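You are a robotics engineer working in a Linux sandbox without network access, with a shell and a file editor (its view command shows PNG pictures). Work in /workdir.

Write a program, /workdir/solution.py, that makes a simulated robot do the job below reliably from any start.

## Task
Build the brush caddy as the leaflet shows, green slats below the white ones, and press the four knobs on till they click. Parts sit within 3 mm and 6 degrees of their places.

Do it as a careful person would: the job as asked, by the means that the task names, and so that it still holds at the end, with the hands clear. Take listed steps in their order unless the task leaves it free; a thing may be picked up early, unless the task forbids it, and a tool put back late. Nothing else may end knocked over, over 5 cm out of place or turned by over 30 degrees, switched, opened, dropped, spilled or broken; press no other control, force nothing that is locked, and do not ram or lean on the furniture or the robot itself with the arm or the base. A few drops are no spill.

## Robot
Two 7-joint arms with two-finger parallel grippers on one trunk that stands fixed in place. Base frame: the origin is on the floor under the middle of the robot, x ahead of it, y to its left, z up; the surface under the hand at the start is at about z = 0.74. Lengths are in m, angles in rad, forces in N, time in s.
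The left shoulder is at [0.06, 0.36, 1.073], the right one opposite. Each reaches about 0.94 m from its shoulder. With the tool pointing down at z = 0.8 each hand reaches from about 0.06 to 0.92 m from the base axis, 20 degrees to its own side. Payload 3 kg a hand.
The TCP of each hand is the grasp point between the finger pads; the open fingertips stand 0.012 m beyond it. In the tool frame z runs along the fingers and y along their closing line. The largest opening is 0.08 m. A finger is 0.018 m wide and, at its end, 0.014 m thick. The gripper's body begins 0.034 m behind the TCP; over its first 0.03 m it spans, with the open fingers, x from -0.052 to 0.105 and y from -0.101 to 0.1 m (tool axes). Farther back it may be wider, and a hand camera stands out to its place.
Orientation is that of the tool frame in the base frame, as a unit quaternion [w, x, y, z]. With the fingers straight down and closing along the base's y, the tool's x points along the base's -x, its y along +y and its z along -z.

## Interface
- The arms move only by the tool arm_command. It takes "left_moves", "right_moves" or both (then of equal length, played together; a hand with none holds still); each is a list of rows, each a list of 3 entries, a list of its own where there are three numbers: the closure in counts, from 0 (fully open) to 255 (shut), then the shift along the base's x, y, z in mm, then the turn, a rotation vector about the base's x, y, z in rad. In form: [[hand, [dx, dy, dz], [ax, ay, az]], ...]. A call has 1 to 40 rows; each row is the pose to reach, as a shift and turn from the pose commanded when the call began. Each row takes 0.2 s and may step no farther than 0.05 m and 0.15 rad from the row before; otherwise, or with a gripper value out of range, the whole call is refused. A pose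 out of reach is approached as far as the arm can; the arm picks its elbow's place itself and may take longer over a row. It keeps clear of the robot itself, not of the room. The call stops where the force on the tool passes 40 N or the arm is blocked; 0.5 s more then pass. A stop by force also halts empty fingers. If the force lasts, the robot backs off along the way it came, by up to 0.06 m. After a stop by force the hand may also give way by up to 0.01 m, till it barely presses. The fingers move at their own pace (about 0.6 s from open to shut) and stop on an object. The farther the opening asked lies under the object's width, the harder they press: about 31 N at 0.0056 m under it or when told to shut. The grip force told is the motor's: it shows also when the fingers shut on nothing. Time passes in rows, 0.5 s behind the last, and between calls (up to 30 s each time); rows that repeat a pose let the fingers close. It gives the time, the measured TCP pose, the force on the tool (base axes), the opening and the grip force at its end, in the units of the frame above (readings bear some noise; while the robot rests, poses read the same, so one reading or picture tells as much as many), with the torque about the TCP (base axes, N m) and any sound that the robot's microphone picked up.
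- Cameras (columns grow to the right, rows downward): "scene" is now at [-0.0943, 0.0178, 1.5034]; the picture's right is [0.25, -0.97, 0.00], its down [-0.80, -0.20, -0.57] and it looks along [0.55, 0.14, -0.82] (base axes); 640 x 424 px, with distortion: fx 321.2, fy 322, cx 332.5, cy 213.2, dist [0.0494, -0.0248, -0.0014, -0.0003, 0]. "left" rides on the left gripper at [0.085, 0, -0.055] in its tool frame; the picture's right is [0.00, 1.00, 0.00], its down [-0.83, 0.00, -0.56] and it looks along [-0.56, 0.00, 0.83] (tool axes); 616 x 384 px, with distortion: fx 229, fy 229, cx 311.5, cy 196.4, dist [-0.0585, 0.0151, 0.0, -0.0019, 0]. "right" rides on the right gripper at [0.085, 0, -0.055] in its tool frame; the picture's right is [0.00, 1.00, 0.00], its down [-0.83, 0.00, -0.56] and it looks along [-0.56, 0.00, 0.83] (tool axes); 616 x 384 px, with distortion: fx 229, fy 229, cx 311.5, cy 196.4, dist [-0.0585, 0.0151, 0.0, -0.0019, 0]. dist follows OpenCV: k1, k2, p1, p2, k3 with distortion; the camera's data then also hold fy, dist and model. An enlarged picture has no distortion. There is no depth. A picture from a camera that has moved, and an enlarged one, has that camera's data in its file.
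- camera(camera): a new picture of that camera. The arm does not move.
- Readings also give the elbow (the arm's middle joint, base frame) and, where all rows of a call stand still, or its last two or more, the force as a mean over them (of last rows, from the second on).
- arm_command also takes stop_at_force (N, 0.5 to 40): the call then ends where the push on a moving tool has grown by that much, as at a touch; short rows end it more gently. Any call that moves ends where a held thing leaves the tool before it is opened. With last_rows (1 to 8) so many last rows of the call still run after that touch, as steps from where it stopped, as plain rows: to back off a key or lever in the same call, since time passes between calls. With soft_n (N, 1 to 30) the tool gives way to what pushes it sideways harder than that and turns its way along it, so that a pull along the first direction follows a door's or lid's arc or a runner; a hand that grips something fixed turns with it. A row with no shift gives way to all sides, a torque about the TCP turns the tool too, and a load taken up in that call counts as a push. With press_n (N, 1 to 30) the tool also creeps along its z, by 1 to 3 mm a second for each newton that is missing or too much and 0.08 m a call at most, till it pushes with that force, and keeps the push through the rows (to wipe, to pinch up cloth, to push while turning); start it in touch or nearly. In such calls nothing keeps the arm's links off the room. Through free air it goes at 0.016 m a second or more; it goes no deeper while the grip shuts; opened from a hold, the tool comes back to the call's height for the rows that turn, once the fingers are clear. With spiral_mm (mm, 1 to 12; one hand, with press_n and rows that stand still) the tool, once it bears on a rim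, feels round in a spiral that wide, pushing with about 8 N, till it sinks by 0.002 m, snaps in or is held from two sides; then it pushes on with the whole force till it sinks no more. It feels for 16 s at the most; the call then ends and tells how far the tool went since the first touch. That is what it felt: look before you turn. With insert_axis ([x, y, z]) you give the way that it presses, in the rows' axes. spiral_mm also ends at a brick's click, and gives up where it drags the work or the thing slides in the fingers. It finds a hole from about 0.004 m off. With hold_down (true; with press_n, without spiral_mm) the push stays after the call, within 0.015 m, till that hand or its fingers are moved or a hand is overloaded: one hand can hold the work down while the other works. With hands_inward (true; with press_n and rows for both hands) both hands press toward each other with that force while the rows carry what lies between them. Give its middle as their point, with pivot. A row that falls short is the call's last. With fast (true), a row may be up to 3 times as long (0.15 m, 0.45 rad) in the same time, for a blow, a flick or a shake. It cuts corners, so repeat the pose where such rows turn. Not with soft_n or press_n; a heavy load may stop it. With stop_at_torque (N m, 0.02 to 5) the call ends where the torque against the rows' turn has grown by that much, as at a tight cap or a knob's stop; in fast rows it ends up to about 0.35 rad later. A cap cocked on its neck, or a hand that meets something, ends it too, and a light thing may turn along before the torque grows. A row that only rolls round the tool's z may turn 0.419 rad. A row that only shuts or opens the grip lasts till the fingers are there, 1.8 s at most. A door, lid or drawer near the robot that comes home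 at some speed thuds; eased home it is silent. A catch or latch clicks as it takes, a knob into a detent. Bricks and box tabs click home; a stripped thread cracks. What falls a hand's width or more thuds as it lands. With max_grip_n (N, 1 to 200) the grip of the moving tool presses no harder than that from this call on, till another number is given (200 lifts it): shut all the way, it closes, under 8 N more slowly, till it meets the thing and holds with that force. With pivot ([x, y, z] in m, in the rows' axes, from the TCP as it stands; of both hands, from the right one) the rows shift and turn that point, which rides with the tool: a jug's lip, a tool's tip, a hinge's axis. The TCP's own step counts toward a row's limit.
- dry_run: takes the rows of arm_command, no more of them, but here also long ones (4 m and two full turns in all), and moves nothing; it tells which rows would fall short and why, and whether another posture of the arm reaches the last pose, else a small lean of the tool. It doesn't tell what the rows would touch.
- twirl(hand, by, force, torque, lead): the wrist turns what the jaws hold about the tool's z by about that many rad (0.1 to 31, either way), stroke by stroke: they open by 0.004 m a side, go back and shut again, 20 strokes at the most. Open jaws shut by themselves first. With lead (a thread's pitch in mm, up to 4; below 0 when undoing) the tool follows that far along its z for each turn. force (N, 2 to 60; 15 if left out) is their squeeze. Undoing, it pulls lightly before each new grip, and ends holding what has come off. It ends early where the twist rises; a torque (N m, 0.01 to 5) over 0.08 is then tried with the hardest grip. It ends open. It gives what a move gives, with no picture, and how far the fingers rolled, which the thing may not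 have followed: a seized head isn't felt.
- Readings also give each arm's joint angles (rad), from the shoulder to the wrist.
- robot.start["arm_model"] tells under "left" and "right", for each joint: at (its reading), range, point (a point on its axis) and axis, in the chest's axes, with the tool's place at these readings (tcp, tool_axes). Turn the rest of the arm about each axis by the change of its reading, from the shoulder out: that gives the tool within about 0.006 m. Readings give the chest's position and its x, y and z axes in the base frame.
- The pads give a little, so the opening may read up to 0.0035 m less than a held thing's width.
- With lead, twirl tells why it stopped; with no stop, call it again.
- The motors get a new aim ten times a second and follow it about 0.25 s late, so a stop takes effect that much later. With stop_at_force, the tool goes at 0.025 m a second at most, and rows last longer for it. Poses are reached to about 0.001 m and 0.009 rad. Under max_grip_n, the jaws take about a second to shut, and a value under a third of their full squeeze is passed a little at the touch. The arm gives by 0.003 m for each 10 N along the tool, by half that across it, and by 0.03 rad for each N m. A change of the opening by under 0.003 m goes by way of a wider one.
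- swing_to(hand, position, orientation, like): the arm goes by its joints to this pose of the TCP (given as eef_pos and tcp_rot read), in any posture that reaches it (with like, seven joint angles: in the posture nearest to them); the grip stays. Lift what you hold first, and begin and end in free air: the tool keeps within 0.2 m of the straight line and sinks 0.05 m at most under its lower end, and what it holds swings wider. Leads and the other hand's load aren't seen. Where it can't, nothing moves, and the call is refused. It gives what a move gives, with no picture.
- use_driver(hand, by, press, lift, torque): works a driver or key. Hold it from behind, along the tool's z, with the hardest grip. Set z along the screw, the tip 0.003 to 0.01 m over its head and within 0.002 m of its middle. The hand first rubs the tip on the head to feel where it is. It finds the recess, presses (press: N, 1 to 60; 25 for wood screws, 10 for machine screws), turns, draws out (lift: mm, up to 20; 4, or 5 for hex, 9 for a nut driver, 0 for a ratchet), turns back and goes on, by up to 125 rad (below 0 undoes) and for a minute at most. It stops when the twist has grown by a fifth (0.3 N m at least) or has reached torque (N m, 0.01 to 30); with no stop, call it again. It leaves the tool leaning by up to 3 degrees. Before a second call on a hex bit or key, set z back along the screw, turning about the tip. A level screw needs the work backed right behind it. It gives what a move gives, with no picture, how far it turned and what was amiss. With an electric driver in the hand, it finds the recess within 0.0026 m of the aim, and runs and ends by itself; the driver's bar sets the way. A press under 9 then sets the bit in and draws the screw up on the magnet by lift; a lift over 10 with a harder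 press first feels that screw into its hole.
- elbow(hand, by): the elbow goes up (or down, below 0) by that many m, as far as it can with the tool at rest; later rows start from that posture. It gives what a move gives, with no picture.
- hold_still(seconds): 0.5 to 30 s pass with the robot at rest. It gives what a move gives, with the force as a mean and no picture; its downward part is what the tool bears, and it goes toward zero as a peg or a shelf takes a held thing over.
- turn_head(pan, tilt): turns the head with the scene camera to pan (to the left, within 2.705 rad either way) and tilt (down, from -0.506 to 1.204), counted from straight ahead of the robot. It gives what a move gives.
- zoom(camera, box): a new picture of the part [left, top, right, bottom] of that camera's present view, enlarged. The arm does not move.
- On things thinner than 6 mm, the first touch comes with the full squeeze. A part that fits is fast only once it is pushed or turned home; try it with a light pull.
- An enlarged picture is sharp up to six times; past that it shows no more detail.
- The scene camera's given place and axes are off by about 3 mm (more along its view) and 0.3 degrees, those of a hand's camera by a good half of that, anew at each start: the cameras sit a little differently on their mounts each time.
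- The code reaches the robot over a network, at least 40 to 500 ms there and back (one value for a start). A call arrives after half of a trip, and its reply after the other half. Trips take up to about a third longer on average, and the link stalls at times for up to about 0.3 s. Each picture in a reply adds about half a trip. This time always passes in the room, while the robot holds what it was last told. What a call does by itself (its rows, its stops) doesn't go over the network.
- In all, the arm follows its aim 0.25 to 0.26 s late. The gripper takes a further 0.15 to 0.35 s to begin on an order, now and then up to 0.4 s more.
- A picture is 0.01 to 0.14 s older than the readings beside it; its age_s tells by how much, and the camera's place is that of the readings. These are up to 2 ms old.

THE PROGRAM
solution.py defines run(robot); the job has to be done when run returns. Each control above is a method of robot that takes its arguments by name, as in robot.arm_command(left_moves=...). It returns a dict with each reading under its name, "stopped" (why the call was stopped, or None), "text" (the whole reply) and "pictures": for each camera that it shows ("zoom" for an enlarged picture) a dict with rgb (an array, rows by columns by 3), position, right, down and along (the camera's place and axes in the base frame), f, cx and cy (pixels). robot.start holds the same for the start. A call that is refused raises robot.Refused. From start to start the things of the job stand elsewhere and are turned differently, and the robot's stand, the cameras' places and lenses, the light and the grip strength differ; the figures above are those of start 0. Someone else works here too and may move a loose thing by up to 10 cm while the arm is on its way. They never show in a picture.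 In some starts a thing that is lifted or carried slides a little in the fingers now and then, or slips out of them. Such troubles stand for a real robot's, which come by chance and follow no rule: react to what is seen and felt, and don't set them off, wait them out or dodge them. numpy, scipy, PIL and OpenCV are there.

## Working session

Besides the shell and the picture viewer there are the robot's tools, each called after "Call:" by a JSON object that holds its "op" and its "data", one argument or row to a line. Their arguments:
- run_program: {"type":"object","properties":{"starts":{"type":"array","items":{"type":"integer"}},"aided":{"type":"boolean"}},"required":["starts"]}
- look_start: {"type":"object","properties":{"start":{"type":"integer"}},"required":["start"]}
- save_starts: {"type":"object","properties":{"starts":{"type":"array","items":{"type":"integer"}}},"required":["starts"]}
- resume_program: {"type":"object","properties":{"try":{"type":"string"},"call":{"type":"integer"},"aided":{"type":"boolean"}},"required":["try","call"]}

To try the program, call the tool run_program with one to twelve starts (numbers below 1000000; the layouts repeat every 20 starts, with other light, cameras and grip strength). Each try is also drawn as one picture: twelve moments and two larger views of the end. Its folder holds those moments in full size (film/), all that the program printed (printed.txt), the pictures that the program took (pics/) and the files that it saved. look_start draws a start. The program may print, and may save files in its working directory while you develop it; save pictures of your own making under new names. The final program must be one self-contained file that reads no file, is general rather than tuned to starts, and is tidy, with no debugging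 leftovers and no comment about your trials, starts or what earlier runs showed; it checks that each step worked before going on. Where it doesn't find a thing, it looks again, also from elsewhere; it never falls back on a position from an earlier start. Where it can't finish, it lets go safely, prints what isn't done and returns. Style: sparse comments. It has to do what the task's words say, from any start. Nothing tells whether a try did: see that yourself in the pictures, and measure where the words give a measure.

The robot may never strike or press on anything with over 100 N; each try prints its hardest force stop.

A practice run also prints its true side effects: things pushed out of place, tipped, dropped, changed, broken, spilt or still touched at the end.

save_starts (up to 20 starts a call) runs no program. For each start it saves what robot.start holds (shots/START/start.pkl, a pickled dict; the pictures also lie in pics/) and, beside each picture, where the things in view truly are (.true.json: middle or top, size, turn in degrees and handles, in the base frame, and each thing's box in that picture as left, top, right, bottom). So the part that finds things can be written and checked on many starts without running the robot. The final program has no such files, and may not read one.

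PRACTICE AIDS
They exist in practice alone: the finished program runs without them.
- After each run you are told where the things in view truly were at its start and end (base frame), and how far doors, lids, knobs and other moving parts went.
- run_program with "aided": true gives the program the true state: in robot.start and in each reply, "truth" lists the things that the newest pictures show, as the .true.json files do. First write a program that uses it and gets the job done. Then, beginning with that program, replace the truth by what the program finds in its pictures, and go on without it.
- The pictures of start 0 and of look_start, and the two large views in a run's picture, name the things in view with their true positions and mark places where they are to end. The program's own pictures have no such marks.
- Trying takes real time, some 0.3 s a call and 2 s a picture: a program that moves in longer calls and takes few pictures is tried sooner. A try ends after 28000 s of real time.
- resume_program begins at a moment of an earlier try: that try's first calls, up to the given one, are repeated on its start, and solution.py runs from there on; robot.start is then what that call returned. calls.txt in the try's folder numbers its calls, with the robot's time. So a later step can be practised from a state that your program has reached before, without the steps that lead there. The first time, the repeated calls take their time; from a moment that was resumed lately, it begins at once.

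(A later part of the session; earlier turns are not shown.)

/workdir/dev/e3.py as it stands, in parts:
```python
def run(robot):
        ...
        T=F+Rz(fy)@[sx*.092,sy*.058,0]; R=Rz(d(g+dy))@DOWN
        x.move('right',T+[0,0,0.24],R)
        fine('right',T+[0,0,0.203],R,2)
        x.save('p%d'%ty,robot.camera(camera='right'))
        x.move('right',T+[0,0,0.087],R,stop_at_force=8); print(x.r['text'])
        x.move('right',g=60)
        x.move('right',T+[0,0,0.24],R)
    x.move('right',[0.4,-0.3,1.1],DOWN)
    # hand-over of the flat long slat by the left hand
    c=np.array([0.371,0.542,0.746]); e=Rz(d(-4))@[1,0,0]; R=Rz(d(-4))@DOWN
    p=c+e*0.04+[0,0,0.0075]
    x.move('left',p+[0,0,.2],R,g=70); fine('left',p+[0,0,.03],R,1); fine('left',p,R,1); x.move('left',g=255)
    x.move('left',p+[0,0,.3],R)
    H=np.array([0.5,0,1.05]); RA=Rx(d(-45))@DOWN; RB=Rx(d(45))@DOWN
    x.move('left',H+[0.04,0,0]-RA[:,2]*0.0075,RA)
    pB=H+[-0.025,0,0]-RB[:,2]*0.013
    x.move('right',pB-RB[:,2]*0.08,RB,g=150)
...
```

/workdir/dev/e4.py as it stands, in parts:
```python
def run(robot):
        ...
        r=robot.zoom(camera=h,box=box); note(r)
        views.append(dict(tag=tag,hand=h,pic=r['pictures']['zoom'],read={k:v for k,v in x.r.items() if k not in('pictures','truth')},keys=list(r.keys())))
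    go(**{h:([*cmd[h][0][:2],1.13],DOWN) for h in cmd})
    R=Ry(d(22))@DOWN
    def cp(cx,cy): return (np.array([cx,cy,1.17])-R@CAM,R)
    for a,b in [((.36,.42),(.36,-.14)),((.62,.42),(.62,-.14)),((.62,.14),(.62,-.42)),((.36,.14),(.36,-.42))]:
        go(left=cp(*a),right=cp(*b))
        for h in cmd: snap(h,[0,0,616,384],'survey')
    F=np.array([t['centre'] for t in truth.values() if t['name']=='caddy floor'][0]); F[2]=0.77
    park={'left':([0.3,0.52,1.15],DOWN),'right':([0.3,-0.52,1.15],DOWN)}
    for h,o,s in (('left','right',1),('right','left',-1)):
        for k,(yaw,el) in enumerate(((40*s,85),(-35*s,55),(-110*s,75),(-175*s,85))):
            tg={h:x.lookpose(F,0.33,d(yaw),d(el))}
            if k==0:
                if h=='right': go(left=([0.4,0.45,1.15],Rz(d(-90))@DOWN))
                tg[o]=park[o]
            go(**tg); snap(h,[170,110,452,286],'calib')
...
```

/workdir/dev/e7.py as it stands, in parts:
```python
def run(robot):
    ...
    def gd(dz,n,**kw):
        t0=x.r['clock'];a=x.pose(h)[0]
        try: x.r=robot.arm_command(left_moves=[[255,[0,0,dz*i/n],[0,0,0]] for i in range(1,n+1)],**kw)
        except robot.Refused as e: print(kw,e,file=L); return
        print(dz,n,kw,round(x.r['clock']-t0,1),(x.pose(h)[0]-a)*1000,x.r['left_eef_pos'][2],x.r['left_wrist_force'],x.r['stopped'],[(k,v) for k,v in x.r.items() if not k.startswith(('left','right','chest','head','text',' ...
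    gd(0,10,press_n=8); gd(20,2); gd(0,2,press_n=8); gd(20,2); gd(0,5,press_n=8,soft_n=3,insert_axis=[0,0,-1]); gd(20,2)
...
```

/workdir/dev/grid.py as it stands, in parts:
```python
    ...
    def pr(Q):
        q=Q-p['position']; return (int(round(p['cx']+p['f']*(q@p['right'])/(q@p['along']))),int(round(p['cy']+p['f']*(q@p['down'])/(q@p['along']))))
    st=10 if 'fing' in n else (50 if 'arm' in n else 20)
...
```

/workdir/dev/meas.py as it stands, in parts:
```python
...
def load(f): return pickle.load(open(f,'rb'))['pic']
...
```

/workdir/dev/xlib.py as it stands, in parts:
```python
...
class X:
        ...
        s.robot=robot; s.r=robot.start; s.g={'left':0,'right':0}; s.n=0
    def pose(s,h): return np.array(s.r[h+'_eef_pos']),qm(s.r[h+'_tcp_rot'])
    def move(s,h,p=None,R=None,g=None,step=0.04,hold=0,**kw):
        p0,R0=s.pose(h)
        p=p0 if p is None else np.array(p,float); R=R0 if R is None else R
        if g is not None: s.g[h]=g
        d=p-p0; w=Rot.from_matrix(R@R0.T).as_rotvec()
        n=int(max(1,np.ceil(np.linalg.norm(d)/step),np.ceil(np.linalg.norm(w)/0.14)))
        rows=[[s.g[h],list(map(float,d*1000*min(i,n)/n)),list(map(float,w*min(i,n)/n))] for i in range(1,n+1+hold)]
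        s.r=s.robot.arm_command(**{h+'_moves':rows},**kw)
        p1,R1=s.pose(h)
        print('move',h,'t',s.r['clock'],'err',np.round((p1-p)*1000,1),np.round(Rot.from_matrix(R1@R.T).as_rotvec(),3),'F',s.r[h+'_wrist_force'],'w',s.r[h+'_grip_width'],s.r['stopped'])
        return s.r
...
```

View /workdir/pics/m.png

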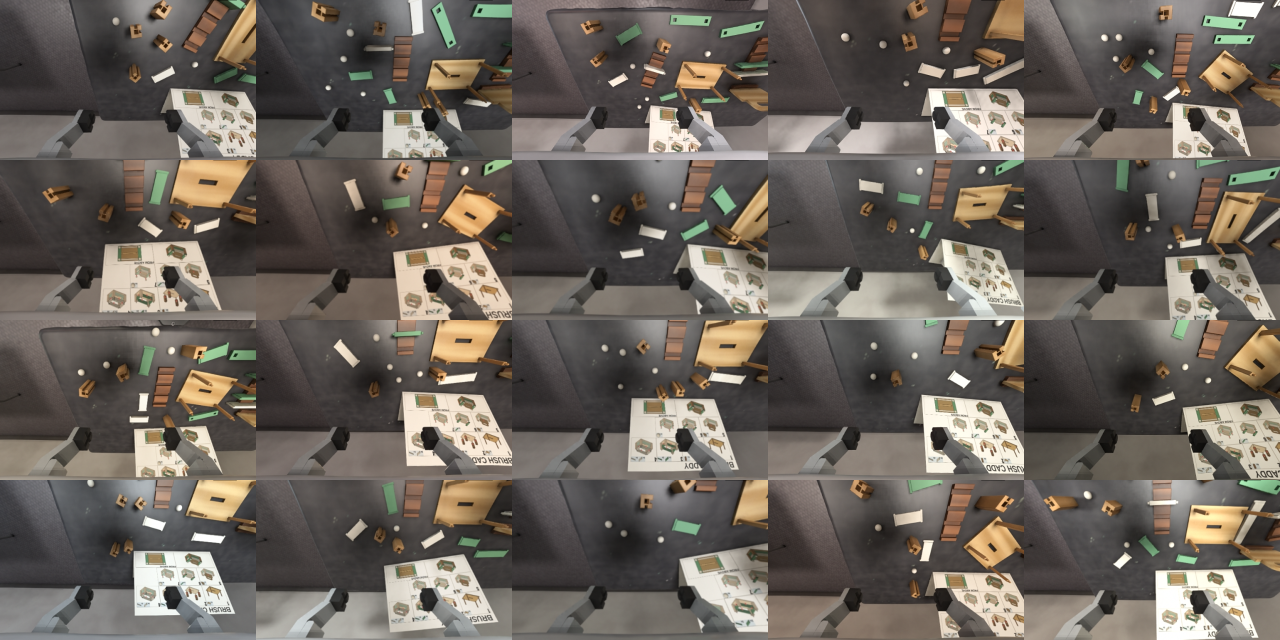

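View /workdir/pics/m2.png

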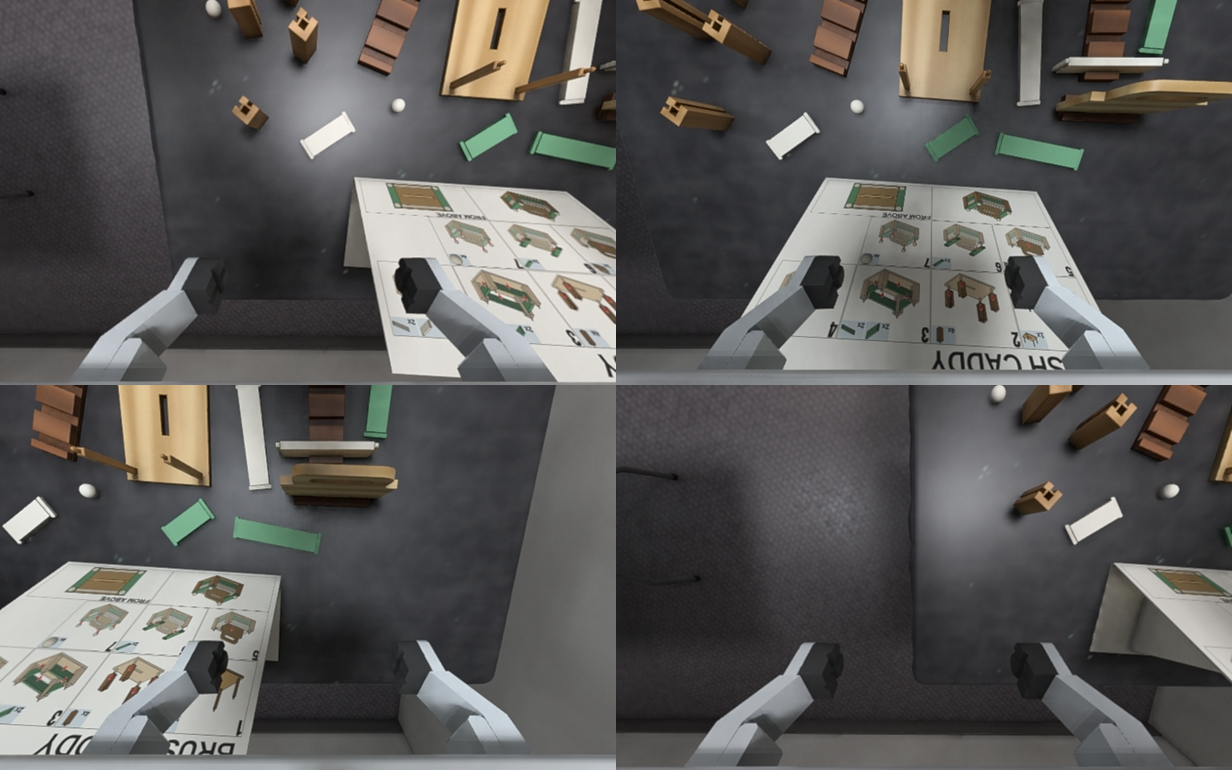

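```bash
cd /workdir; mkdir -p src; cat > src/10_geo.py <<'E'
"""Builds the brush caddy: posts, green slats, white slats, handle board, rails, knobs."""
import itertools

import cv2
import numpy as np
from scipy import ndimage
from scipy.linalg import eigh
from scipy.spatial.transform import Rotation

MM = 1e-3
DEG = np.pi / 180
TABLE = 0.74
HANDS = ("left", "right")
OTHER = {"left": "right", "right": "left"}
SIDE = {"left": 1, "right": -1}
X, Y, Z = np.eye(3)
DOWN = np.diag([-1.0, 1.0, -1.0])
CORNERS = np.array(list(itertools.product((-1, 1), repeat=3)), float)


# ---------------------------------------------------------------- geometry

def rot(vector):
    return Rotation.from_rotvec(vector).as_matrix()


def rotvec(R):
    return Rotation.from_matrix(R).as_rotvec()


def frame(p=(0, 0, 0), R=np.eye(3)):
    p, R = np.asarray(p, float), np.asarray(R, float)
    T = np.zeros(np.broadcast_shapes(p.shape[:-1], R.shape[:-2]) + (4, 4))
    T[..., :3, :3], T[..., :3, 3], T[..., 3, 3] = R, p, 1
    return T


def turn(axis, degrees):
    return frame(R=rot(axis * degrees * DEG))


def nudge(d):
    """Frame for a small shift and turn (x, y, z, rx, ry, rz)."""
    d = np.asarray(d, float)
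    return frame(d[..., :3], rot(d[..., 3:]))


def shifted(T, d):
    return frame(d) @ T


inv = np.linalg.inv


def apply(T, P):
    return P @ np.swapaxes(T[..., :3, :3], -1, -2) + T[..., None, :3, 3]


def unit(v):
    return v / (np.linalg.norm(v, axis=-1, keepdims=True) + 1e-12)


def ramp(v, low, high):
    return np.clip((v - low) / (high - low), 0, 1)


def apart(A, B):
    """Distance and angle between two frames."""
    return np.linalg.norm(A[:3, 3] - B[:3, 3]), np.linalg.norm(rotvec(A[:3, :3].T @ B[:3, :3]))


class Boxes:
    """Oriented boxes: frames (..., n, 4, 4) and half sizes (n, 3)."""

    def __init__(self, frames, half):
        self.frames, self.half = frames, half

    @staticmethod
    def spans(*spans):
        s = np.array(spans, float).reshape(-1, 3, 2) * MM
        return Boxes(frame(s.mean(2)), np.abs(s[..., 1] - s[..., 0]) / 2)

    @staticmethod
    def join(many):
        many = [Boxes.spans(), *many]
        return Boxes(np.concatenate([b.frames for b in many]), np.concatenate([b.half for b in many]))

    def at(self, T):
        return Boxes(T[..., None, :, :] @ self.frames, self.half)

    def grown(self, by):
        return Boxes(self.frames, self.half + by)

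    def corners(self):
        return apply(self.frames, CORNERS * self.half[:, None])

    def local(self, P):
        return (P - self.frames[:, None, :3, 3]) @ self.frames[:, :3, :3]

    def contain(self, P):
        return (np.abs(self.local(P)) < self.half[:, None]).all(2).any(0)

    def distance(self, P):
        out = np.maximum(np.abs(self.local(P)) - self.half[:, None], 0)
        return np.linalg.norm(out, axis=2).min(0, initial=1.0)

    def hide(self, P, eye):
        """Which points have a box between them and the eye."""
        if not len(P):
            return np.zeros(0, bool)
        middle = P.mean(0)
        ray = eye - middle
        centre = self.frames[:, :3, 3] - middle
        along = np.clip(centre @ ray / (ray @ ray), 0, 1)
        near = np.linalg.norm(centre - along[:, None] * ray, axis=1) < (
            np.linalg.norm(self.half, axis=1) + np.linalg.norm(P - middle, axis=1).max())
        some = Boxes(self.frames[near], self.half[near])
        a = some.local(P)
        d = some.local(eye[None]) - a
        d = np.where(np.abs(d) < 1e-9, 1e-9, d)
        t0, t1 = (-some.half[:, None] - a) / d, (some.half[:, None] - a) / d
        enter, leave = np.minimum(t0, t1).max(2), np.maximum(t0, t1).min(2)
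        return ((enter < leave) & (leave > 0) & (enter < 1)).any(0)

    def gap(self, other, cap=0.03):
        """Lower bound on the distance to the other boxes, one value per leading pose."""
        lead = self.frames.shape[:-3]
        A = self.frames.reshape(-1, len(self.half), 4, 4)
        B = other.frames
        reach_a = (np.abs(A[..., :3, :3]) @ self.half[:, :, None])[..., 0]
        reach_b = (np.abs(B[:, :3, :3]) @ other.half[:, :, None])[..., 0]
        delta = B[:, :3, 3] - A[:, :, None, :3, 3]
        n, i, j = np.nonzero((np.abs(delta) - reach_a[:, :, None] - reach_b).max(3, initial=-1) < cap)
        Ra = A[n, i, :3, :3]
        C = np.swapaxes(Ra, 1, 2) @ B[j, :3, :3]
        t = np.einsum("nij,ni->nj", Ra, delta[n, i, j])
        a, b, M = self.half[i], other.half[j], np.abs(C)
        sep = np.maximum((np.abs(t) - a - np.einsum("nij,nj->ni", M, b)).max(1),
                         (np.abs(np.einsum("nij,ni->nj", C, t)) - b - np.einsum("nij,ni->nj", M, a)).max(1))
        for u, v in itertools.product(range(3), repeat=2):
            u1, u2, v1, v2 = (u + 1) % 3, (u + 2) % 3, (v + 1) % 3, (v + 2) % 3
            size = np.sqrt(np.maximum(1 - C[:, u, v] ** 2, 0))
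            s = (np.abs(t[:, u2] * C[:, u1, v] - t[:, u1] * C[:, u2, v]) - a[:, u1] * M[:, u2, v]
                 - a[:, u2] * M[:, u1, v] - b[:, v1] * M[:, u, v2] - b[:, v2] * M[:, u, v1])
            sep = np.maximum(sep, np.where(size > 0.05, s / np.maximum(size, 0.05), -1))
        out = np.full(len(A), float(cap))
        np.minimum.at(out, n, sep)
        return out.reshape(lead)

E
cat > src/20_models.py <<'E'

# ---------------------------------------------------------------- models (sizes in mm)

def mirror(axes, *spans):
    spans = [tuple(s) for s in spans]
    for axis in axes:
        k = "xyz".index(axis) * 2
        spans += [s[:k] + (-s[k + 1], -s[k]) + s[k + 2:] for s in spans]
    return spans


class Shape:
    """A union of boxes with sampled edges and faces. Fillers stand for rounded bits and carry no samples."""

    def __init__(self, name, solid, filler=(), hull=None, step=2.0, same=(), rests=()):
        self.name = name
        self.solid = solid if isinstance(solid, Boxes) else Boxes.spans(*solid)
        self.body = Boxes.join([self.solid, Boxes.spans(*filler)])
        self.hull = Boxes.spans(*hull) if hull else self.body
        self.same = np.array([np.eye(4), *same])
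        self.tips = self.body.corners().reshape(-1, 3)
        self.middle = (self.tips.max(0) + self.tips.min(0)) / 2
        self.radius = np.linalg.norm(self.tips - self.middle, axis=1).max()
        self.rests = [self.resting(T) for T in (np.eye(4), *rests)]
        self.sample(step * MM)

    def resting(self, T):
        return shifted(T, -Z * apply(T, self.tips)[:, 2].min())

    def sample(self, step):
        edges, faces = [], []
        eps = 0.05 * MM
        for T, half in zip(self.solid.frames, self.solid.half):
            axes, centre = T[:3, :3].T, T[:3, 3]

            def marks(k, pitch):
                n = max(1, round(2 * half[k] / pitch))
                return ((np.arange(n) + 0.5) / n * 2 - 1) * half[k]

            for k, su, sv in itertools.product(range(3), (-1, 1), (-1, 1)):
                u, v = (k + 1) % 3, (k + 2) % 3
                a, b = axes[u] * su, axes[v] * sv
                pitch = step * np.clip(np.sqrt(half[k] / (6 * step)), 0.6, 2.5)
                P = centre + a * half[u] + b * half[v] + marks(k, pitch)[:, None] * axes[k]
                free = ~np.any([self.body.contain(P + eps * d) for d in (a + b, a - b, b - a)], 0)
                edges += [(p, axes[k], a, b) for p in P[free]]
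            for k, s in itertools.product(range(3), (-1, 1)):
                u, v = (k + 1) % 3, (k + 2) % 3
                grid = np.array(list(itertools.product(marks(u, 3 * step), marks(v, 3 * step))))
                P = centre + s * half[k] * axes[k] + grid @ axes[[u, v]]
                area = 4 * half[u] * half[v] / len(P)
                faces += [(p, s * axes[k] * area) for p in P[~self.body.contain(P + eps * s * axes[k])]]
        self.edges, self.faces = np.array(edges), np.array(faces)

    def edges_from(self, eye):
        """Visible edge points with their direction and outward side, and which are on the outline."""
        P, D, A, B = self.edges.transpose(1, 0, 2)
        look = unit(eye - P)
        fa, fb = (A * look).sum(1), (B * look).sum(1)
        keep = (np.maximum(fa, fb) > 0.05) & (np.abs((D * look).sum(1)) < 0.97)
        keep[keep] = ~self.body.hide((P + 0.05 * MM * (A + B))[keep], eye)
        out = unit(np.cross(D, look))
        out *= np.sign((out * (A + B)).sum(1))[:, None]
        outline = np.minimum(fa, fb) < 0
        outline[keep] &= ~self.body.hide((P + 1.5 * MM * out)[keep], eye - 2 * (eye - P.mean(0)))
        return P[keep], D[keep], out[keep], outline[keep]

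    def faces_from(self, eye):
        """Visible surface points and the area that each stands for."""
        P, N = self.faces.transpose(1, 0, 2)
        area = (N * unit(eye - P)).sum(1)
        keep = area > 0
        keep[keep] = ~self.body.hide((P + 0.05 * MM * unit(N))[keep], eye)
        return P[keep], area[keep]


class Ball(Shape):
    def __init__(self, name, radius, foot, **more):
        self.size = radius * MM
        r = radius * 0.8
        super().__init__(name, [(-r, r, -r, r, -foot, radius)],
                         hull=[(-radius, radius, -radius, radius, -foot, radius)], **more)

    def ring(self, eye, share, n):
        look, far = unit(eye), np.linalg.norm(eye)
        u = unit(np.cross(look, [0.6, 0.5, 0.1]))
        v = np.cross(look, u)
        a = np.arange(n)[:, None] * 2 * np.pi / n
        out = np.cos(a) * u + np.sin(a) * v
        back = self.size ** 2 / far
        return look * back + out * share * np.sqrt(self.size ** 2 - back ** 2), np.cross(look, out), out

    def edges_from(self, eye):
        P, D, out = self.ring(eye, 1, 48)
        keep = P[:, 2] > -0.7 * self.size
        return P[keep], D[keep], out[keep], np.ones(keep.sum(), bool)

    def faces_from(self, eye):
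        P = np.concatenate([self.ring(eye, 0.35, 6)[0], self.ring(eye, 0.75, 12)[0]])
        return P, np.full(len(P), np.pi * self.size ** 2 / len(P))


def slat(name, body, end):
    return Shape(name, [(-body, body, -6, 6, -17.4, 17.4), *mirror("x", (body, end, -3.1, 3.1, -19.4, 19.4))],
                 filler=mirror("xz", (body + 2, end - 2, -1.3, 1.3, 19.4, 21)),
                 hull=[(-body, body, -6, 6, -17.4, 17.4), (-end, end, -3.1, 3.1, -21, 21)][:1]
                 + mirror("x", (body, end, -3.1, 3.1, -21, 21)),
                 same=FLIPS, rests=[turn(X, 90)])


FLIPS = [turn(X, 180), turn(Y, 180), turn(Z, 180)]
PEG_X, PEG_Y, DECK, POST_TOP = 92, 58, 12, 97
FLOOR = Shape("floor", mirror("y", (-107, 107, 7, 73, 0, DECK)) + mirror("x", (31, 107, -7, 7, 0, DECK))
              + mirror("xy", (PEG_X - 5, PEG_X + 5, PEG_Y - 5, PEG_Y + 5, DECK, 107.5)),
              filler=mirror("xy", (PEG_X - 3, PEG_X + 3, PEG_Y - 3, PEG_Y + 3, 107.5, 118)),
              hull=[(-107, 107, -73, 73, 0, DECK)]
              + mirror("xy", (PEG_X - 5, PEG_X + 5, PEG_Y - 5, PEG_Y + 5, DECK, 118)),
              step=2.5, same=[turn(Z, 180)])
POST = Shape("post", [(*s, -42.5, 42.5) for s in (
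    (-15, -5.8, -15, 15), (-5.8, 15, -15, -5.8), (-5.8, -3.7, 5.8, 15), (5.8, 15, -5.8, -3.7),
    (-3.7, 5.8, 5.8, 8), (5.8, 8, -3.7, 8), (3.7, 15, 8, 15), (8, 15, 3.7, 8))],
    hull=[(-15, 15, -15, 15, -42.5, 42.5)], same=[turn(unit(X + Y), 180)], rests=[turn(X, 90), turn(X, -90)])
LONG = slat("long slat", 76, 82.7)
SHORT = slat("short slat", 42, 48.6)
HANDLE = Shape("handle board", [(-84.5, 84.5, -6, 6, 12, 95), (-30, 30, -6, 6, 0, 12), (-65, 65, -6, 6, 95, 110.5),
                                (-40, 40, -6, 6, 135.5, 152), *mirror("x", (43, 65, -6, 6, 110.5, 127))],
               filler=mirror("x", (40, 62, -6, 6, 127, 146), (30, 43, -6, 6, 110.5, 135.5)),
               hull=[(-84.5, 84.5, -6, 6, 12, 95), (-30, 30, -6, 6, 0, 12), (-65, 65, -6, 6, 95, 110.5),
                     (-62, 62, -6, 6, 135.5, 152), *mirror("x", (34, 65, -6, 6, 110.5, 135.5))],
               step=2.5, same=[turn(Z, 180)], rests=[turn(X, 90)])
RAIL = Shape("top rail", [(-52, 52, -15, 15, -6, 6), *mirror("x", (64, 73, -15, 15, -6, 6)),
                          *mirror("xy", (52, 64, 6, 15, -6, 6))],
             hull=[(-73, 73, -15, 15, -6, 6)], same=FLIPS, rests=[turn(X, 90)])
KNOB = Ball("knob", 12, 10, same=[turn(Z, a) for a in range(15, 360, 15)])
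RACK = Shape("rack", [(-88, 88, -29.5, 29.5, 0, 7), *mirror("x", (76, 88, -29.5, 29.5, 7, 19), (30, 62, -29.5, 29.5, 7, 19)),
                      (-16, 16, -29.5, 29.5, 7, 19)], step=3, same=[turn(Z, 180)])
HOLDER = Shape("holder", [*mirror("y", (-69.5, 69.5, 7, 21.5, 0, 17)), *mirror("x", (31, 69.5, -7, 7, 0, 17))],
               step=3, same=[turn(Z, 180)])
LEAFLET = Shape("leaflet", Boxes.spans((0, 2, -211, 211, 0, 303)).at(turn(Y, 19.5)), step=6)
LEAFLET.hull = Boxes.join([Boxes.spans((0, 65, -211, 211, 0, 303)).at(turn(Y, 19.5)),
                           Boxes.spans((75, 210, -211, 211, 0, 200))])

PALM = Boxes.spans((-21, 21, -102, 102, -52, -34), (-26, 26, -104, 104, -75, -52), (-32, 32, -104, 104, -110, -75),
                   (-52, -27, -17, 17, -80, -43), (28, 78, -6, 6, -98, -68), (-45, 45, -45, 45, -260, -108),
                   (-43, 43, -95, 95, -152, -108))
LENS = Boxes.spans((74, 110, -14, 14, -82, -48))
CAMERA = frame([0.085, 0, -0.055], np.array([[0, 1, 0], [-0.8264, 0, -0.5631], [-0.5631, 0, 0.8264]]).T)


def fingers(opening):
    w = opening / 2 / MM
    return Boxes.spans(*mirror("y", (-9, 9, w, w + 14, -7, 9), (-7, 7, w, w + 14, 9, 12),
                               (-10, 10, w + 4, w + 20, -16, -7), (-10.5, 10.5, w + 10, w + 25, -34, -16)))


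def gripper(opening):
    return Boxes.join([PALM, LENS, fingers(opening)])


class Thing:
    def __init__(self, shape, colour, T):
        self.shape, self.colour, self.T = shape, colour, T

    def hull(self):
        return self.shape.hull.at(self.T)

    def centre(self):
        return apply(self.T, self.shape.middle[None])[0]

    def __str__(self):
        return f"{self.colour} {self.shape.name}" if self.shape in (LONG, SHORT) else self.shape.name


def hulls(things, without=()):
    return Boxes.join([t.hull() for t in things if t not in without])

E
cat > src/30_view.py <<'E'

# ---------------------------------------------------------------- pictures

def lookup(image, uv):
    """Bilinear samples of an image at pixel positions (..., 2)."""
    flat = np.ascontiguousarray(uv, np.float32).reshape(-1, 2)
    padded = np.pad(flat, ((0, -len(flat) % 1024 or 1024), (0, 0))).reshape(-1, 1024, 2)
    out = cv2.remap(image, padded, None, cv2.INTER_LINEAR, borderMode=cv2.BORDER_REPLICATE)
    return out.reshape((-1,) + image.shape[2:])[:len(flat)].reshape(uv.shape[:-1] + image.shape[2:])


class View:
    """An undistorted picture with its camera, a map for each colour and what of the robot is in the way."""

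    def __init__(self, picture, camera, mounts, screen):
        self.camera, self.mounts, self.screen = camera, mounts, screen
        axes = np.column_stack([picture[k] for k in ("right", "down", "along")])
        self.told = frame(picture["position"], Rotation.from_matrix(axes).as_matrix())
        self.f, self.c = picture["f"], np.array([picture["cx"], picture["cy"]])
        self.image = cv2.GaussianBlur(picture["rgb"].astype(np.float32), (0, 0), 0.7)
        self.size = np.array(self.image.shape[1::-1])
        self.colours = self.classify()

    @property
    def T(self):
        return self.told @ self.mounts[self.camera]

    def classify(self):
        some = self.image[::4, ::4].reshape(-1, 3) + 1
        grey = some[(some.min(1) > 0.72 * some.max(1)) & (some.max(1) > 30) & (some.max(1) < 150)]
        cast = np.median(grey / grey.mean(1, keepdims=True), 0) if len(grey) > 300 else np.ones(3)
        r, g, b = cv2.split((self.image / cast).astype(np.float32))
        green = ramp((g - np.maximum(r, b)) / (g + 15), 0.06, 0.14)
        wood = ramp((r - b) / (r + 15), 0.17, 0.27) * ramp((r - g) / (r + 15), 0.02, 0.06)
        light = (r + g + b) / 3
        small = cv2.resize(light, None, fx=0.25, fy=0.25, interpolation=cv2.INTER_AREA)
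        span = int(np.clip(0.07 * self.f / max(self.told[2, 3] - TABLE, 0.1) / 4, 7, 60)) | 1
        ground = cv2.morphologyEx(small, cv2.MORPH_OPEN, np.ones((span, span), np.uint8))
        ground = cv2.resize(cv2.blur(ground, (3, 3)), light.shape[::-1])
        white = (1 - green) * (1 - wood) * ramp(light - ground, 30, 60) * ramp(light, 85, 115)
        return dict(green=green, wood=wood, white=white, bare=np.clip(1 - green - wood - white, 0, 1))

    def project(self, P):
        T = self.T
        Q = (P - T[:3, 3]) @ T[:3, :3]
        depth = np.maximum(Q[..., 2], 1e-3)
        return self.c + self.f * Q[..., :2] / depth[..., None], depth

    def within(self, uv, border=2):
        return ((uv > border) & (uv < self.size - 1 - border)).all(-1)

    def shows(self, P, others):
        keep = self.within(self.project(P)[0])
        keep[keep] = ~Boxes.join([self.screen, others]).hide(P[keep], self.T[:3, 3])
        return keep

    def eye(self, thing):
        return apply(inv(thing.T), self.T[None, :3, 3])[0]

    def edges(self, thing, others):
        P, D, out, outline = thing.shape.edges_from(self.eye(thing))
        R = thing.T[:3, :3].T
        P, D, out = apply(thing.T, P), D @ R, out @ R
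        keep = self.shows(P + 0.3 * MM * out, others)
        return P[keep], D[keep], out[keep], outline[keep]

    def faces(self, thing, others):
        P, area = thing.shape.faces_from(self.eye(thing))
        P = apply(thing.T, P)
        keep = self.shows(P, others)
        return P[keep], area[keep]

    def normals(self, P, D, out):
        uv, depth = self.project(P)
        along = unit(self.project(P + D * MM)[0] - uv)
        normal = along[:, ::-1] * [1, -1]
        normal *= np.sign(((self.project(P + out * MM)[0] - uv) * normal).sum(1, keepdims=True))
        return uv, depth, along, normal

    def match(self, thing, others, reach):
        """For each visible edge point: how far outward the picture's edge lies, and how clear it is."""
        P, D, out, outline = self.edges(thing, others)
        if not len(P):
            return None
        uv, depth, along, normal = self.normals(P, D, out)
        scale = self.f / depth
        spread = np.maximum(reach * scale, 1.0)[:, None]
        n = int(min(2 * spread.max(), 40)) + 4
        steps = np.arange(-n, n + 1.0)
        line = uv[:, None] + steps[:, None] * normal[:, None]
        colour = sum(lookup(self.image, line + k * along[:, None]) for k in (-1.5, 0, 1.5)) / 3
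        own = lookup(self.colours[thing.colour], line)
        slope = np.linalg.norm(colour[:, 4:-2] - colour[:, 2:-4], axis=2)
        level = colour[:, 3:-3].mean(2) + 40
        inner, outer = own[:, :-6], own[:, 6:]
        if thing.colour == "white":
            inner = np.maximum(inner, 0.5 * (colour[:, :-6].mean(2) > colour[:, 6:].mean(2)))
        fitting = np.where(outline[:, None], (0.1 + inner) * (1.3 - outer), 0.1 + 0.5 * np.minimum(inner, outer))
        left, here, right = slope[:, :-2], slope[:, 1:-1], slope[:, 2:]
        clear = (ramp(slope / level, 0.02, 0.5) ** 0.5 * fitting)[:, 1:-1] * ((here >= left) & (here > right))
        steps = steps[4:-4]
        best = (clear * np.exp(-0.5 * (steps / spread) ** 2) * (np.abs(steps) < 2.5 * spread)).argmax(1)
        pick = np.arange(len(P)), best
        bend = np.minimum(left[pick] - 2 * here[pick] + right[pick], -1e-6)
        offset = steps[best] + np.clip(0.5 * (left[pick] - right[pick]) / bend, -0.5, 0.5)
        T = self.T
        pull = np.column_stack([normal, -((uv - self.c) * normal).sum(1) / self.f]) @ T[:3, :3].T
        return dict(P=P, pull=pull, miss=offset / scale, clear=np.minimum(clear[pick], 1) * (best > 0),
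                    pixel=1 / scale, outline=outline)


# ---------------------------------------------------------------- fitting models to pictures

FLAT = (0, 1, 5)
IN_JAWS = (0, 2, 4)


def lever(m, origin, axes):
    """Change of each edge's miss with a shift and turn about the origin, in the given axes."""
    return np.hstack([m["pull"] @ axes, np.cross(m["P"] - origin, m["pull"]) @ axes])


def trust(m, reach):
    noise = 0.25 * MM + 0.4 * m["pixel"]
    width = np.maximum(reach, 1.2 * noise)
    return m["clear"] * np.where(m["outline"], 1, 0.4) / (1 + (m["miss"] / width) ** 2) ** 2 / noise ** 2


def matches(views, group, things, reach):
    for thing in group:
        others = hulls(things, [thing]) if len(group) == 1 else Boxes.join(
            [t.shape.body.at(t.T) if t in group else t.hull() for t in things if t is not thing])
        for view in views:
            m = view.match(thing, others, reach)
            if m:
                yield view, m


def refine(views, group, things, axes, loose, reaches=(4, 2.5, 1.5, 0.8, 0.5)):
    """Moves the group as one body onto the pictures' edges. loose: how far it may be off along each of the axes."""
    origin, total = group[0].centre(), np.zeros(6)
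    prior = np.diag(1 / np.maximum(loose, 1e-6) ** 2)
    for reach in np.array(reaches) * MM:
        found = [m for _, m in matches(views, group, things, reach)]
        if not found:
            return
        m = {k: np.concatenate([f[k] for f in found]) for k in found[0]}
        J, miss, step = lever(m, origin, axes), m["miss"], np.zeros(6)
        for share in (1.5, 1, 0.7, 0.5):
            w = trust(dict(m, miss=miss - J @ step), reach * share) / 4
            step = np.linalg.solve(J.T * w @ J + prior, J.T @ (w * miss) - prior @ total)
        total += step
        basis = frame(origin, axes)
        for thing in group:
            thing.T = basis @ nudge(step) @ inv(basis) @ thing.T
        origin = origin + axes @ step[:3]


def support(views, group, things, axes, free, slack=0.7 * MM):
    """Share of the expected edges that is seen, in the worst-supported direction, and share of the right colour."""
    found = [m for _, m in matches(views, group, things, slack)]
    if not found:
        return 0.0, 0.0
    m = {k: np.concatenate([f[k] for f in found]) for k in found[0]}
    J = lever(m, group[0].centre(), axes)[:, free]
    J = J / np.where(np.array(free) > 2, group[0].shape.radius, 1)
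    w = np.where(m["outline"], 1, 0.3)
    hit = (np.abs(m["miss"]) < slack + 0.6 * m["pixel"]) * ramp(m["clear"], 0.03, 0.15)
    edges = eigh(J.T * (w * hit) @ J, J.T * w @ J + 0.3 * np.eye(len(free)), eigvals_only=True)[0]
    good = total = 1e-12
    for thing, view in itertools.product(group, views):
        P, area = view.faces(thing, hulls(things, [thing]))
        good += area @ lookup(view.colours[thing.colour], view.project(P)[0])
        total += area.sum()
    return edges, good / (total + 20 * MM ** 2)


def calibrate(views, floor, things, mounts):
    """Corrects how the cameras sit on their mounts, from views of the caddy's floor."""
    names = sorted({v.camera for v in views})
    loose = np.r_[0.02, 0.02, 0.001, 1e-4, 1e-4, 0.1, np.tile([0.002] * 3 + [0.004] * 3, len(names))]
    prior, total = np.diag(1 / loose ** 2), np.zeros(len(loose))
    for reach in np.array([5, 4, 3, 2, 1.2, 0.8, 0.5, 0.4]) * MM:
        H, b = prior.copy(), -prior @ total
        for view, m in matches(views, [floor], things, reach):
            J = np.zeros((len(m["P"]), len(loose)))
            k = 6 + 6 * names.index(view.camera)
            J[:, :6] = lever(m, floor.T[:3, 3], floor.T[:3, :3])
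            J[:, k:k + 6] = -lever(m, view.T[:3, 3], view.T[:3, :3])
            w = trust(m, reach) / 4
            H += J.T * w @ J
            b += J.T @ (w * m["miss"])
        step = np.linalg.solve(H, b)
        total += step
        floor.T = floor.T @ nudge(step[:6])
        for name, d in zip(names, step[6:].reshape(-1, 6)):
            mounts[name] = mounts[name] @ nudge(d)

E
cat > dev/tl.py <<'E'
import glob,pickle,sys,time
for f in sorted(glob.glob('/workdir/src/[1-6]*.py')): exec(compile(open(f).read(),f,'exec'))
np.set_printoptions(precision=2,suppress=True,linewidth=200)
def qpose(rd,h):
    q=rd[h+'_tcp_rot']; return frame(rd[h+'_eef_pos'],Rotation.from_quat(q[1:]+q[:1]).as_matrix())
def loadviews(D):
    mounts={c:np.eye(4) for c in ('left','right','scene')}; out=[]
    for v in D['views']:
        h=v['hand']; rd=v['read']; o=OTHER[h]
        scr=Boxes.join([Boxes.join([PALM,fingers(rd[h+'_grip_width']).grown(1.5*MM)]).at(qpose(rd,h)) , gripper(rd[o+'_grip_width']).at(qpose(rd,o))])
        scr=Boxes(np.delete(scr.frames,4,0),np.delete(scr.half,4,0))
        V=View(v['pic'],h,mounts,scr); V.tag=v['tag']; out.append(V)
    return out,mounts
def truththings(tr):
    out=[]
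    for t in tr:
        n=t['name']; c=np.array(t['centre']); R=turn(Z,t['yaw'])
        sh={'caddy floor':FLOOR,'grooved post':POST,'long slat':LONG,'short slat':SHORT,'handle board':HANDLE,'top rail':RAIL}[n]
        if sh is RAIL: R=R@turn(Z,90)
        if t['tilt']>45: R=R@turn(X,90)
        T=shifted(R,c-R[:3,:3]@sh.middle)
        out.append(Thing(sh,'wood' if sh in(FLOOR,POST,HANDLE) else 'green',T))
    return out
def draw(view,things,which=None,scale=1,crop=None):
    im=cv2.resize(np.clip(view.image,0,255).astype(np.uint8),None,fx=scale,fy=scale,interpolation=cv2.INTER_CUBIC)
    for t in (which or things):
        P,D,out,ol=view.edges(t,hulls(things,[t]))
        for (u,v),o in zip(view.project(P)[0],ol):
            cv2.circle(im,(int(((u+.5)*scale-.5)*16),int(((v+.5)*scale-.5)*16)),12,(255,0,0) if o else (0,200,255),-1,cv2.LINE_AA,4)
    return im
def save(name,ims,cols=2):
    h=max(i.shape[0] for i in ims); w=max(i.shape[1] for i in ims)
    W=np.zeros((h*((len(ims)+cols-1)//cols),w*cols,3),np.uint8)
    for k,i in enumerate(ims): W[k//cols*h:k//cols*h+i.shape[0],k%cols*w:k%cols*w+i.shape[1]]=i
    cv2.imwrite('/workdir/pics/'+name+'.png',W[:,:,::-1])
def classim(v):
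    c=v.colours; return (np.clip(c['green'][...,None]*[0,255,0]+c['wood'][...,None]*[255,120,0]+c['white'][...,None]*[255,255,255],0,255)).astype(np.uint8)
E
cat > dev/t1.py <<'E'
exec(open('/workdir/dev/tl.py').read())
ims=[]
for s in (20,21,22,23):
    D=pickle.load(open(f'runs/007_start{s}/data.pkl','rb')); views,mounts=loadviews(D); th=truththings(D['truth'])
    fl=[t for t in th if t.shape is FLOOR][0]; T0=fl.T.copy()
    cv=[v for v in views if v.tag=='calib']; t0=time.time()
    calibrate(cv,fl,th,mounts)
    print(s,round(time.time()-t0,1),'floor',(fl.T[:3,3]-T0[:3,3])*1000,[np.r_[mounts[h][:3,3]*1000,rotvec(mounts[h][:3,:3])*1000] for h in HANDS])
    for v,m in matches(cv,[fl],th,.5*MM):
        w=m['outline']&(m['clear']>.3); e=m['miss'][w]*1000
        T=fl.T.copy(); refine([v],[fl],th,np.eye(3),np.array([.005,.005,0,0,0,.05]),(1,.5)); d=fl.T[:3,3]-T[:3,3]; fl.T=T
        print('   ',v.camera,w.sum(),'med %.2f mad %.2f'%(np.median(e),np.median(abs(e-np.median(e)))),d*1000)
    if s==21: ims+= [draw(cv[1],th),draw(cv[6],th)]
    ims.append(classim(views[3 if s%2 else 4]))
save('m',ims)
E
python3 dev/t1.py
```

```text
20 0.3 floor [-0.04 -0.58  0.26] [array([ 0.39,  0.93, -3.16, -0.61,  3.  ,  0.28]), array([-0.82,  0.78,  1.3 ,  4.13, -0.5 ,  1.46])]
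    left 27 med -0.14 mad 0.76 [-0.82  0.1  -0.  ]
    left 199 med -0.03 mad 0.11 [-0.16  0.06 -0.  ]
    left 48 med 0.10 mad 0.10 [-0.18 -0.19 -0.  ]
    left 6 med -0.13 mad 0.02 [-0.66 -0.74 -0.  ]
    right 19 med -0.19 mad 0.19 [0.21 0.77 0.  ]
    right 164 med 0.14 mad 0.07 [0.06 0.11 0.  ]
    right 60 med -0.04 mad 0.12 [ 0.63 -0.16  0.  ]
    right 2 med 1.14 mad 0.02 [0.79 0.46 0.  ]
21 0.3 floor [ 0.48 -0.94 -0.01] [array([ 0.7 ,  0.85, -3.4 ,  0.45,  3.43, -1.11]), array([ 0.51, -0.89, -5.16,  4.65,  1.04,  2.03])]
    left 27 med -0.50 mad 0.39 [-0.32  0.06 -0.  ]
    left 153 med -0.03 mad 0.09 [-0.24  0.03 -0.  ]
    left 69 med 0.09 mad 0.07 [-0.09 -0.21 -0.  ]
    left 28 med 0.00 mad 0.26 [-0.24 -0.36 -0.  ]
    right 26 med -0.03 mad 0.38 [ 0.    1.24 -0.  ]
    right 169 med 0.15 mad 0.11 [ 0.22  0.21 -0.  ]
    right 69 med -0.08 mad 0.08 [ 0.37 -0.04 -0.  ]
    right 26 med -0.64 mad 0.38 [0.85 0.2  0.  ]
22 0.3 floor [-0.39 -0.18 -0.86] [array([0.56, 0.73, 0.92, 2.94, 2.23, 1.72]), array([ 0.4 , -0.33,  1.78,  0.73, -0.32, -0.94])]
    left 24 med 0.63 mad 0.15 [ 0.86 -0.41 -0.  ]
    left 171 med -0.00 mad 0.08 [-0.03  0.06 -0.  ]
    left 69 med 0.09 mad 0.09 [ 0.19 -0.15  0.  ]
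    left 25 med -0.58 mad 0.14 [ 0.39 -0.05 -0.  ]
    right 28 med -0.24 mad 0.67 [-0.64  0.18 -0.  ]
    right 178 med 0.02 mad 0.06 [-0.05 -0.01  0.  ]
    right 32 med 0.03 mad 0.11 [-0.06  0.04 -0.  ]
    right 23 med -0.60 mad 0.48 [-0.26  0.17  0.  ]
23 0.3 floor [ 0.41  0.17 -1.21] [array([ 1.32,  1.43,  0.64, -1.3 ,  2.44, -0.22]), array([ 2.67, -0.54, -0.73,  1.26,  1.74, -0.15])]
    left 27 med -0.16 mad 0.06 [-0.02  0.45  0.  ]
    left 189 med 0.01 mad 0.07 [-0.11  0.14  0.  ]
    left 24 med 0.46 mad 0.45 [-0.84  0.31  0.  ]
    left 25 med 0.45 mad 0.50 [-0.71  0.52  0.  ]
    right 27 med 0.55 mad 0.25 [0.16 0.43 0.  ]
    right 152 med 0.07 mad 0.28 [ 0.38 -0.11  0.  ]
    right 67 med -0.23 mad 0.12 [-0.53 -0.43  0.  ]
    right 28 med -0.50 mad 0.27 [ 0.45 -1.22  0.  ]
```

View /workdir/pics/m.png

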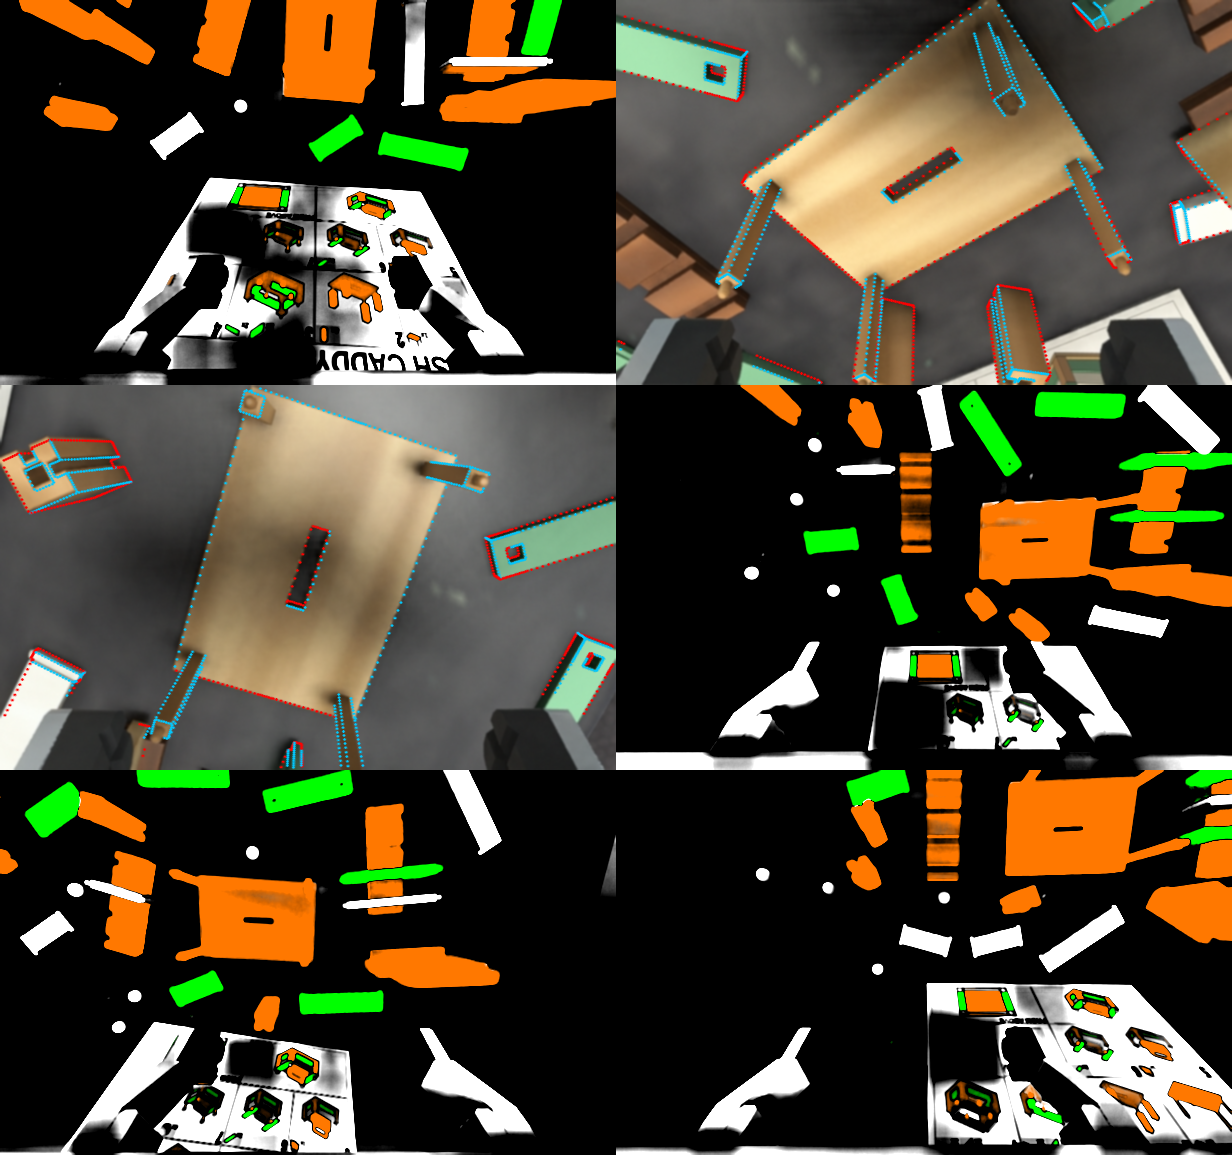

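```bash
cd /workdir; python3 - <<'E'
import re
p='src/10_geo.py'; s=open(p).read()
s=s.replace('''    def hide(self, P, eye):
        """Which points have a box between them and the eye."""''','''    def hide(self, P, eye, beyond=False):
        """Which points have a box between them and the eye, or else behind them."""''')
s=s.replace('''        some = Boxes(self.frames[near], self.half[near])
        a = some.local(P)
        d = some.local(eye[None]) - a
''','''        some = self if beyond else Boxes(self.frames[near], self.half[near])
        a = some.local(P)
        d = (some.local(eye[None]) - a) * (-1 if beyond else 1)
''')
open(p,'w').write(s)
p='src/20_models.py'; s=open(p).read()
s=s.replace("eye - 2 * (eye - P.mean(0)))","eye, beyond=True)")
s=s.replace('''hull=[(-body, body, -6, 6, -17.4, 17.4), (-end, end, -3.1, 3.1, -21, 21)][:1]
                 + mirror("x", (body, end, -3.1, 3.1, -21, 21)),''','''hull=[(-body, body, -6, 6, -17.4, 17.4), *mirror("x", (body, end, -3.1, 3.1, -21, 21))],''')
open(p,'w').write(s)
p='src/30_view.py'; s=open(p).read()
s=s.replace('''        green = ramp((g - np.maximum(r, b)) / (g + 15), 0.06, 0.14)
        wood = ramp((r - b) / (r + 15), 0.17, 0.27) * ramp((r - g) / (r + 15), 0.02, 0.06)
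''','''
        def tint(excess, level, low, high):
            strongest = cv2.dilate(excess, np.ones((5, 5), np.uint8))
            return ramp(excess / (level + 15), low, high) * ramp(excess / np.maximum(strongest, 1), 0.25, 0.55)

        green = tint(g - np.maximum(r, b), g, 0.06, 0.14)
        wood = tint(r - b, r, 0.15, 0.25) * ramp((r - g) / (r + 15), 0.02, 0.06)
''')
s=s.replace('''        white = (1 - green) * (1 - wood) * ramp(light - ground, 30, 60) * ramp(light, 85, 115)
''','''        tinted = ramp(np.maximum(g - np.maximum(r, b) - 0.06 * g, r - b - 0.16 * r), 0, 12)
        white = (1 - tinted) * ramp(light - ground, 30, 60) * ramp(light, 85, 115) * tint(light - ground, 0, 0, 1)
''')
open(p,'w').write(s)
E
cat >> dev/tl.py <<'E'
def dims(pairs,ncoef=None):
    # least-squares offset of each model face (folded by sign) from edge misses. pairs: (view, thing, things)
    rows=[];keys={}
    for v,t,th in pairs:
        m=v.match(t,hulls(th,[t]),1.0*MM)
        if not m: continue
        L=apply(inv(t.T),m['P']); g=m['pull']@t.T[:3,:3]; E=t.shape.edges
        idx=np.linalg.norm(L[:,None]-E[None,:,0],axis=2).argmin(1)
        for i,j in enumerate(idx):
            if m['clear'][i]<.15 or not m['outline'][i]: continue
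            r={}
            for n in E[j,2:]:
                k=int(abs(n).argmax()); c=E[j,0,k]*1000
                fold=t.shape is POST or (k==2 and t.shape in (FLOOR,HANDLE,RACK,HOLDER,LEAFLET))
                key=('xyz'[k],round(c if fold else abs(c),1)); r[keys.setdefault(key,len(keys))]=g[i,k]*(1 if fold else np.sign(c))
            rows.append((r,m['miss'][i]*1000))
    A=np.zeros((len(rows),len(keys)));b=np.array([r[1] for r in rows])
    for i,(r,_) in enumerate(rows):
        for k,x in r.items(): A[i,k]=x
    w=np.ones(len(b))
    for it in range(10):
        x=np.linalg.solve(A.T*w@A+.5*np.eye(len(keys)),A.T@(w*b)); w=1/(1+((b-A@x)/.25)**2)
    return ' '.join(f'{k[0]}{k[1]}:{x[i]:+.2f}({(A[:,i]**2).sum():.0f})' for k,i in sorted(keys.items()))
E
cat > dev/t1.py <<'E'
exec(open('/workdir/dev/tl.py').read())
ims=[];pairs=[]
for s in (20,21,22,23):
    D=pickle.load(open(f'runs/007_start{s}/data.pkl','rb')); views,mounts=loadviews(D); th=truththings(D['truth'])
    fl=[t for t in th if t.shape is FLOOR][0]; T0=fl.T.copy()
    cv=[v for v in views if v.tag=='calib']; t0=time.time()
    calibrate(cv,fl,th,mounts)
    print(s,round(time.time()-t0,1),'floor',(fl.T[:3,3]-T0[:3,3])*1000,[np.r_[mounts[h][:3,3]*1000,rotvec(mounts[h][:3,:3])*1000] for h in HANDS])
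    o=[]
    for v in cv:
        T=fl.T.copy(); refine([v],[fl],th,np.eye(3),np.array([.005,.005,0,0,0,.05]),(1,.5)); d=fl.T[:3,3]-T[:3,3]; fl.T=T
        o.append(np.linalg.norm(d)*1000); pairs.append((v,fl,th))
    print('   ',np.array(o))
print(dims(pairs))
E
python3 dev/t1.py
```

```text
20 0.3 floor [-0.15 -0.43  1.35] [array([-0.11,  1.11, -5.09, -0.2 ,  3.63,  1.39]), array([-0.09,  0.86,  0.62,  2.24, -1.81,  4.14])]
    [0.28 1.02 0.17 0.82 1.45 0.31 0.28 0.24]
21 0.3 floor [ 0.56 -0.79  0.77] [array([ 0.34,  0.83, -4.89,  0.42,  3.7 , -0.29]), array([ 0.52, -0.2 , -5.92,  5.07,  1.32,  2.15])]
    [0.41 1.05 0.33 0.71 0.89 0.15 0.51 0.3 ]
22 0.3 floor [-0.33 -0.16 -1.03] [array([0.28, 0.62, 1.08, 2.56, 2.88, 1.78]), array([ 0.58, -0.34,  1.82,  0.96, -0.4 , -0.46])]
    [0.95 0.06 0.48 0.26 0.62 0.27 0.17 0.28]
23 0.3 floor [ 0.29  0.32 -2.22] [array([ 1.5 ,  1.32,  1.35,  0.2 ,  2.54, -0.8 ]), array([ 1.8 , -0.56,  1.14,  1.06,  3.41, -0.93])]
    [0.5  0.22 0.41 0.32 0.41 1.19 0.23 1.13]
x31.0:-0.01(330) x87.0:+0.06(593) x97.0:+0.03(693) x107.0:-0.10(2210) y7.0:+0.08(544) y53.0:+0.02(1108) y63.0:+0.05(1120) y73.0:-0.08(1887) z0.0:-0.08(47) z12.0:+0.23(485) z107.5:-0.12(88)
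```

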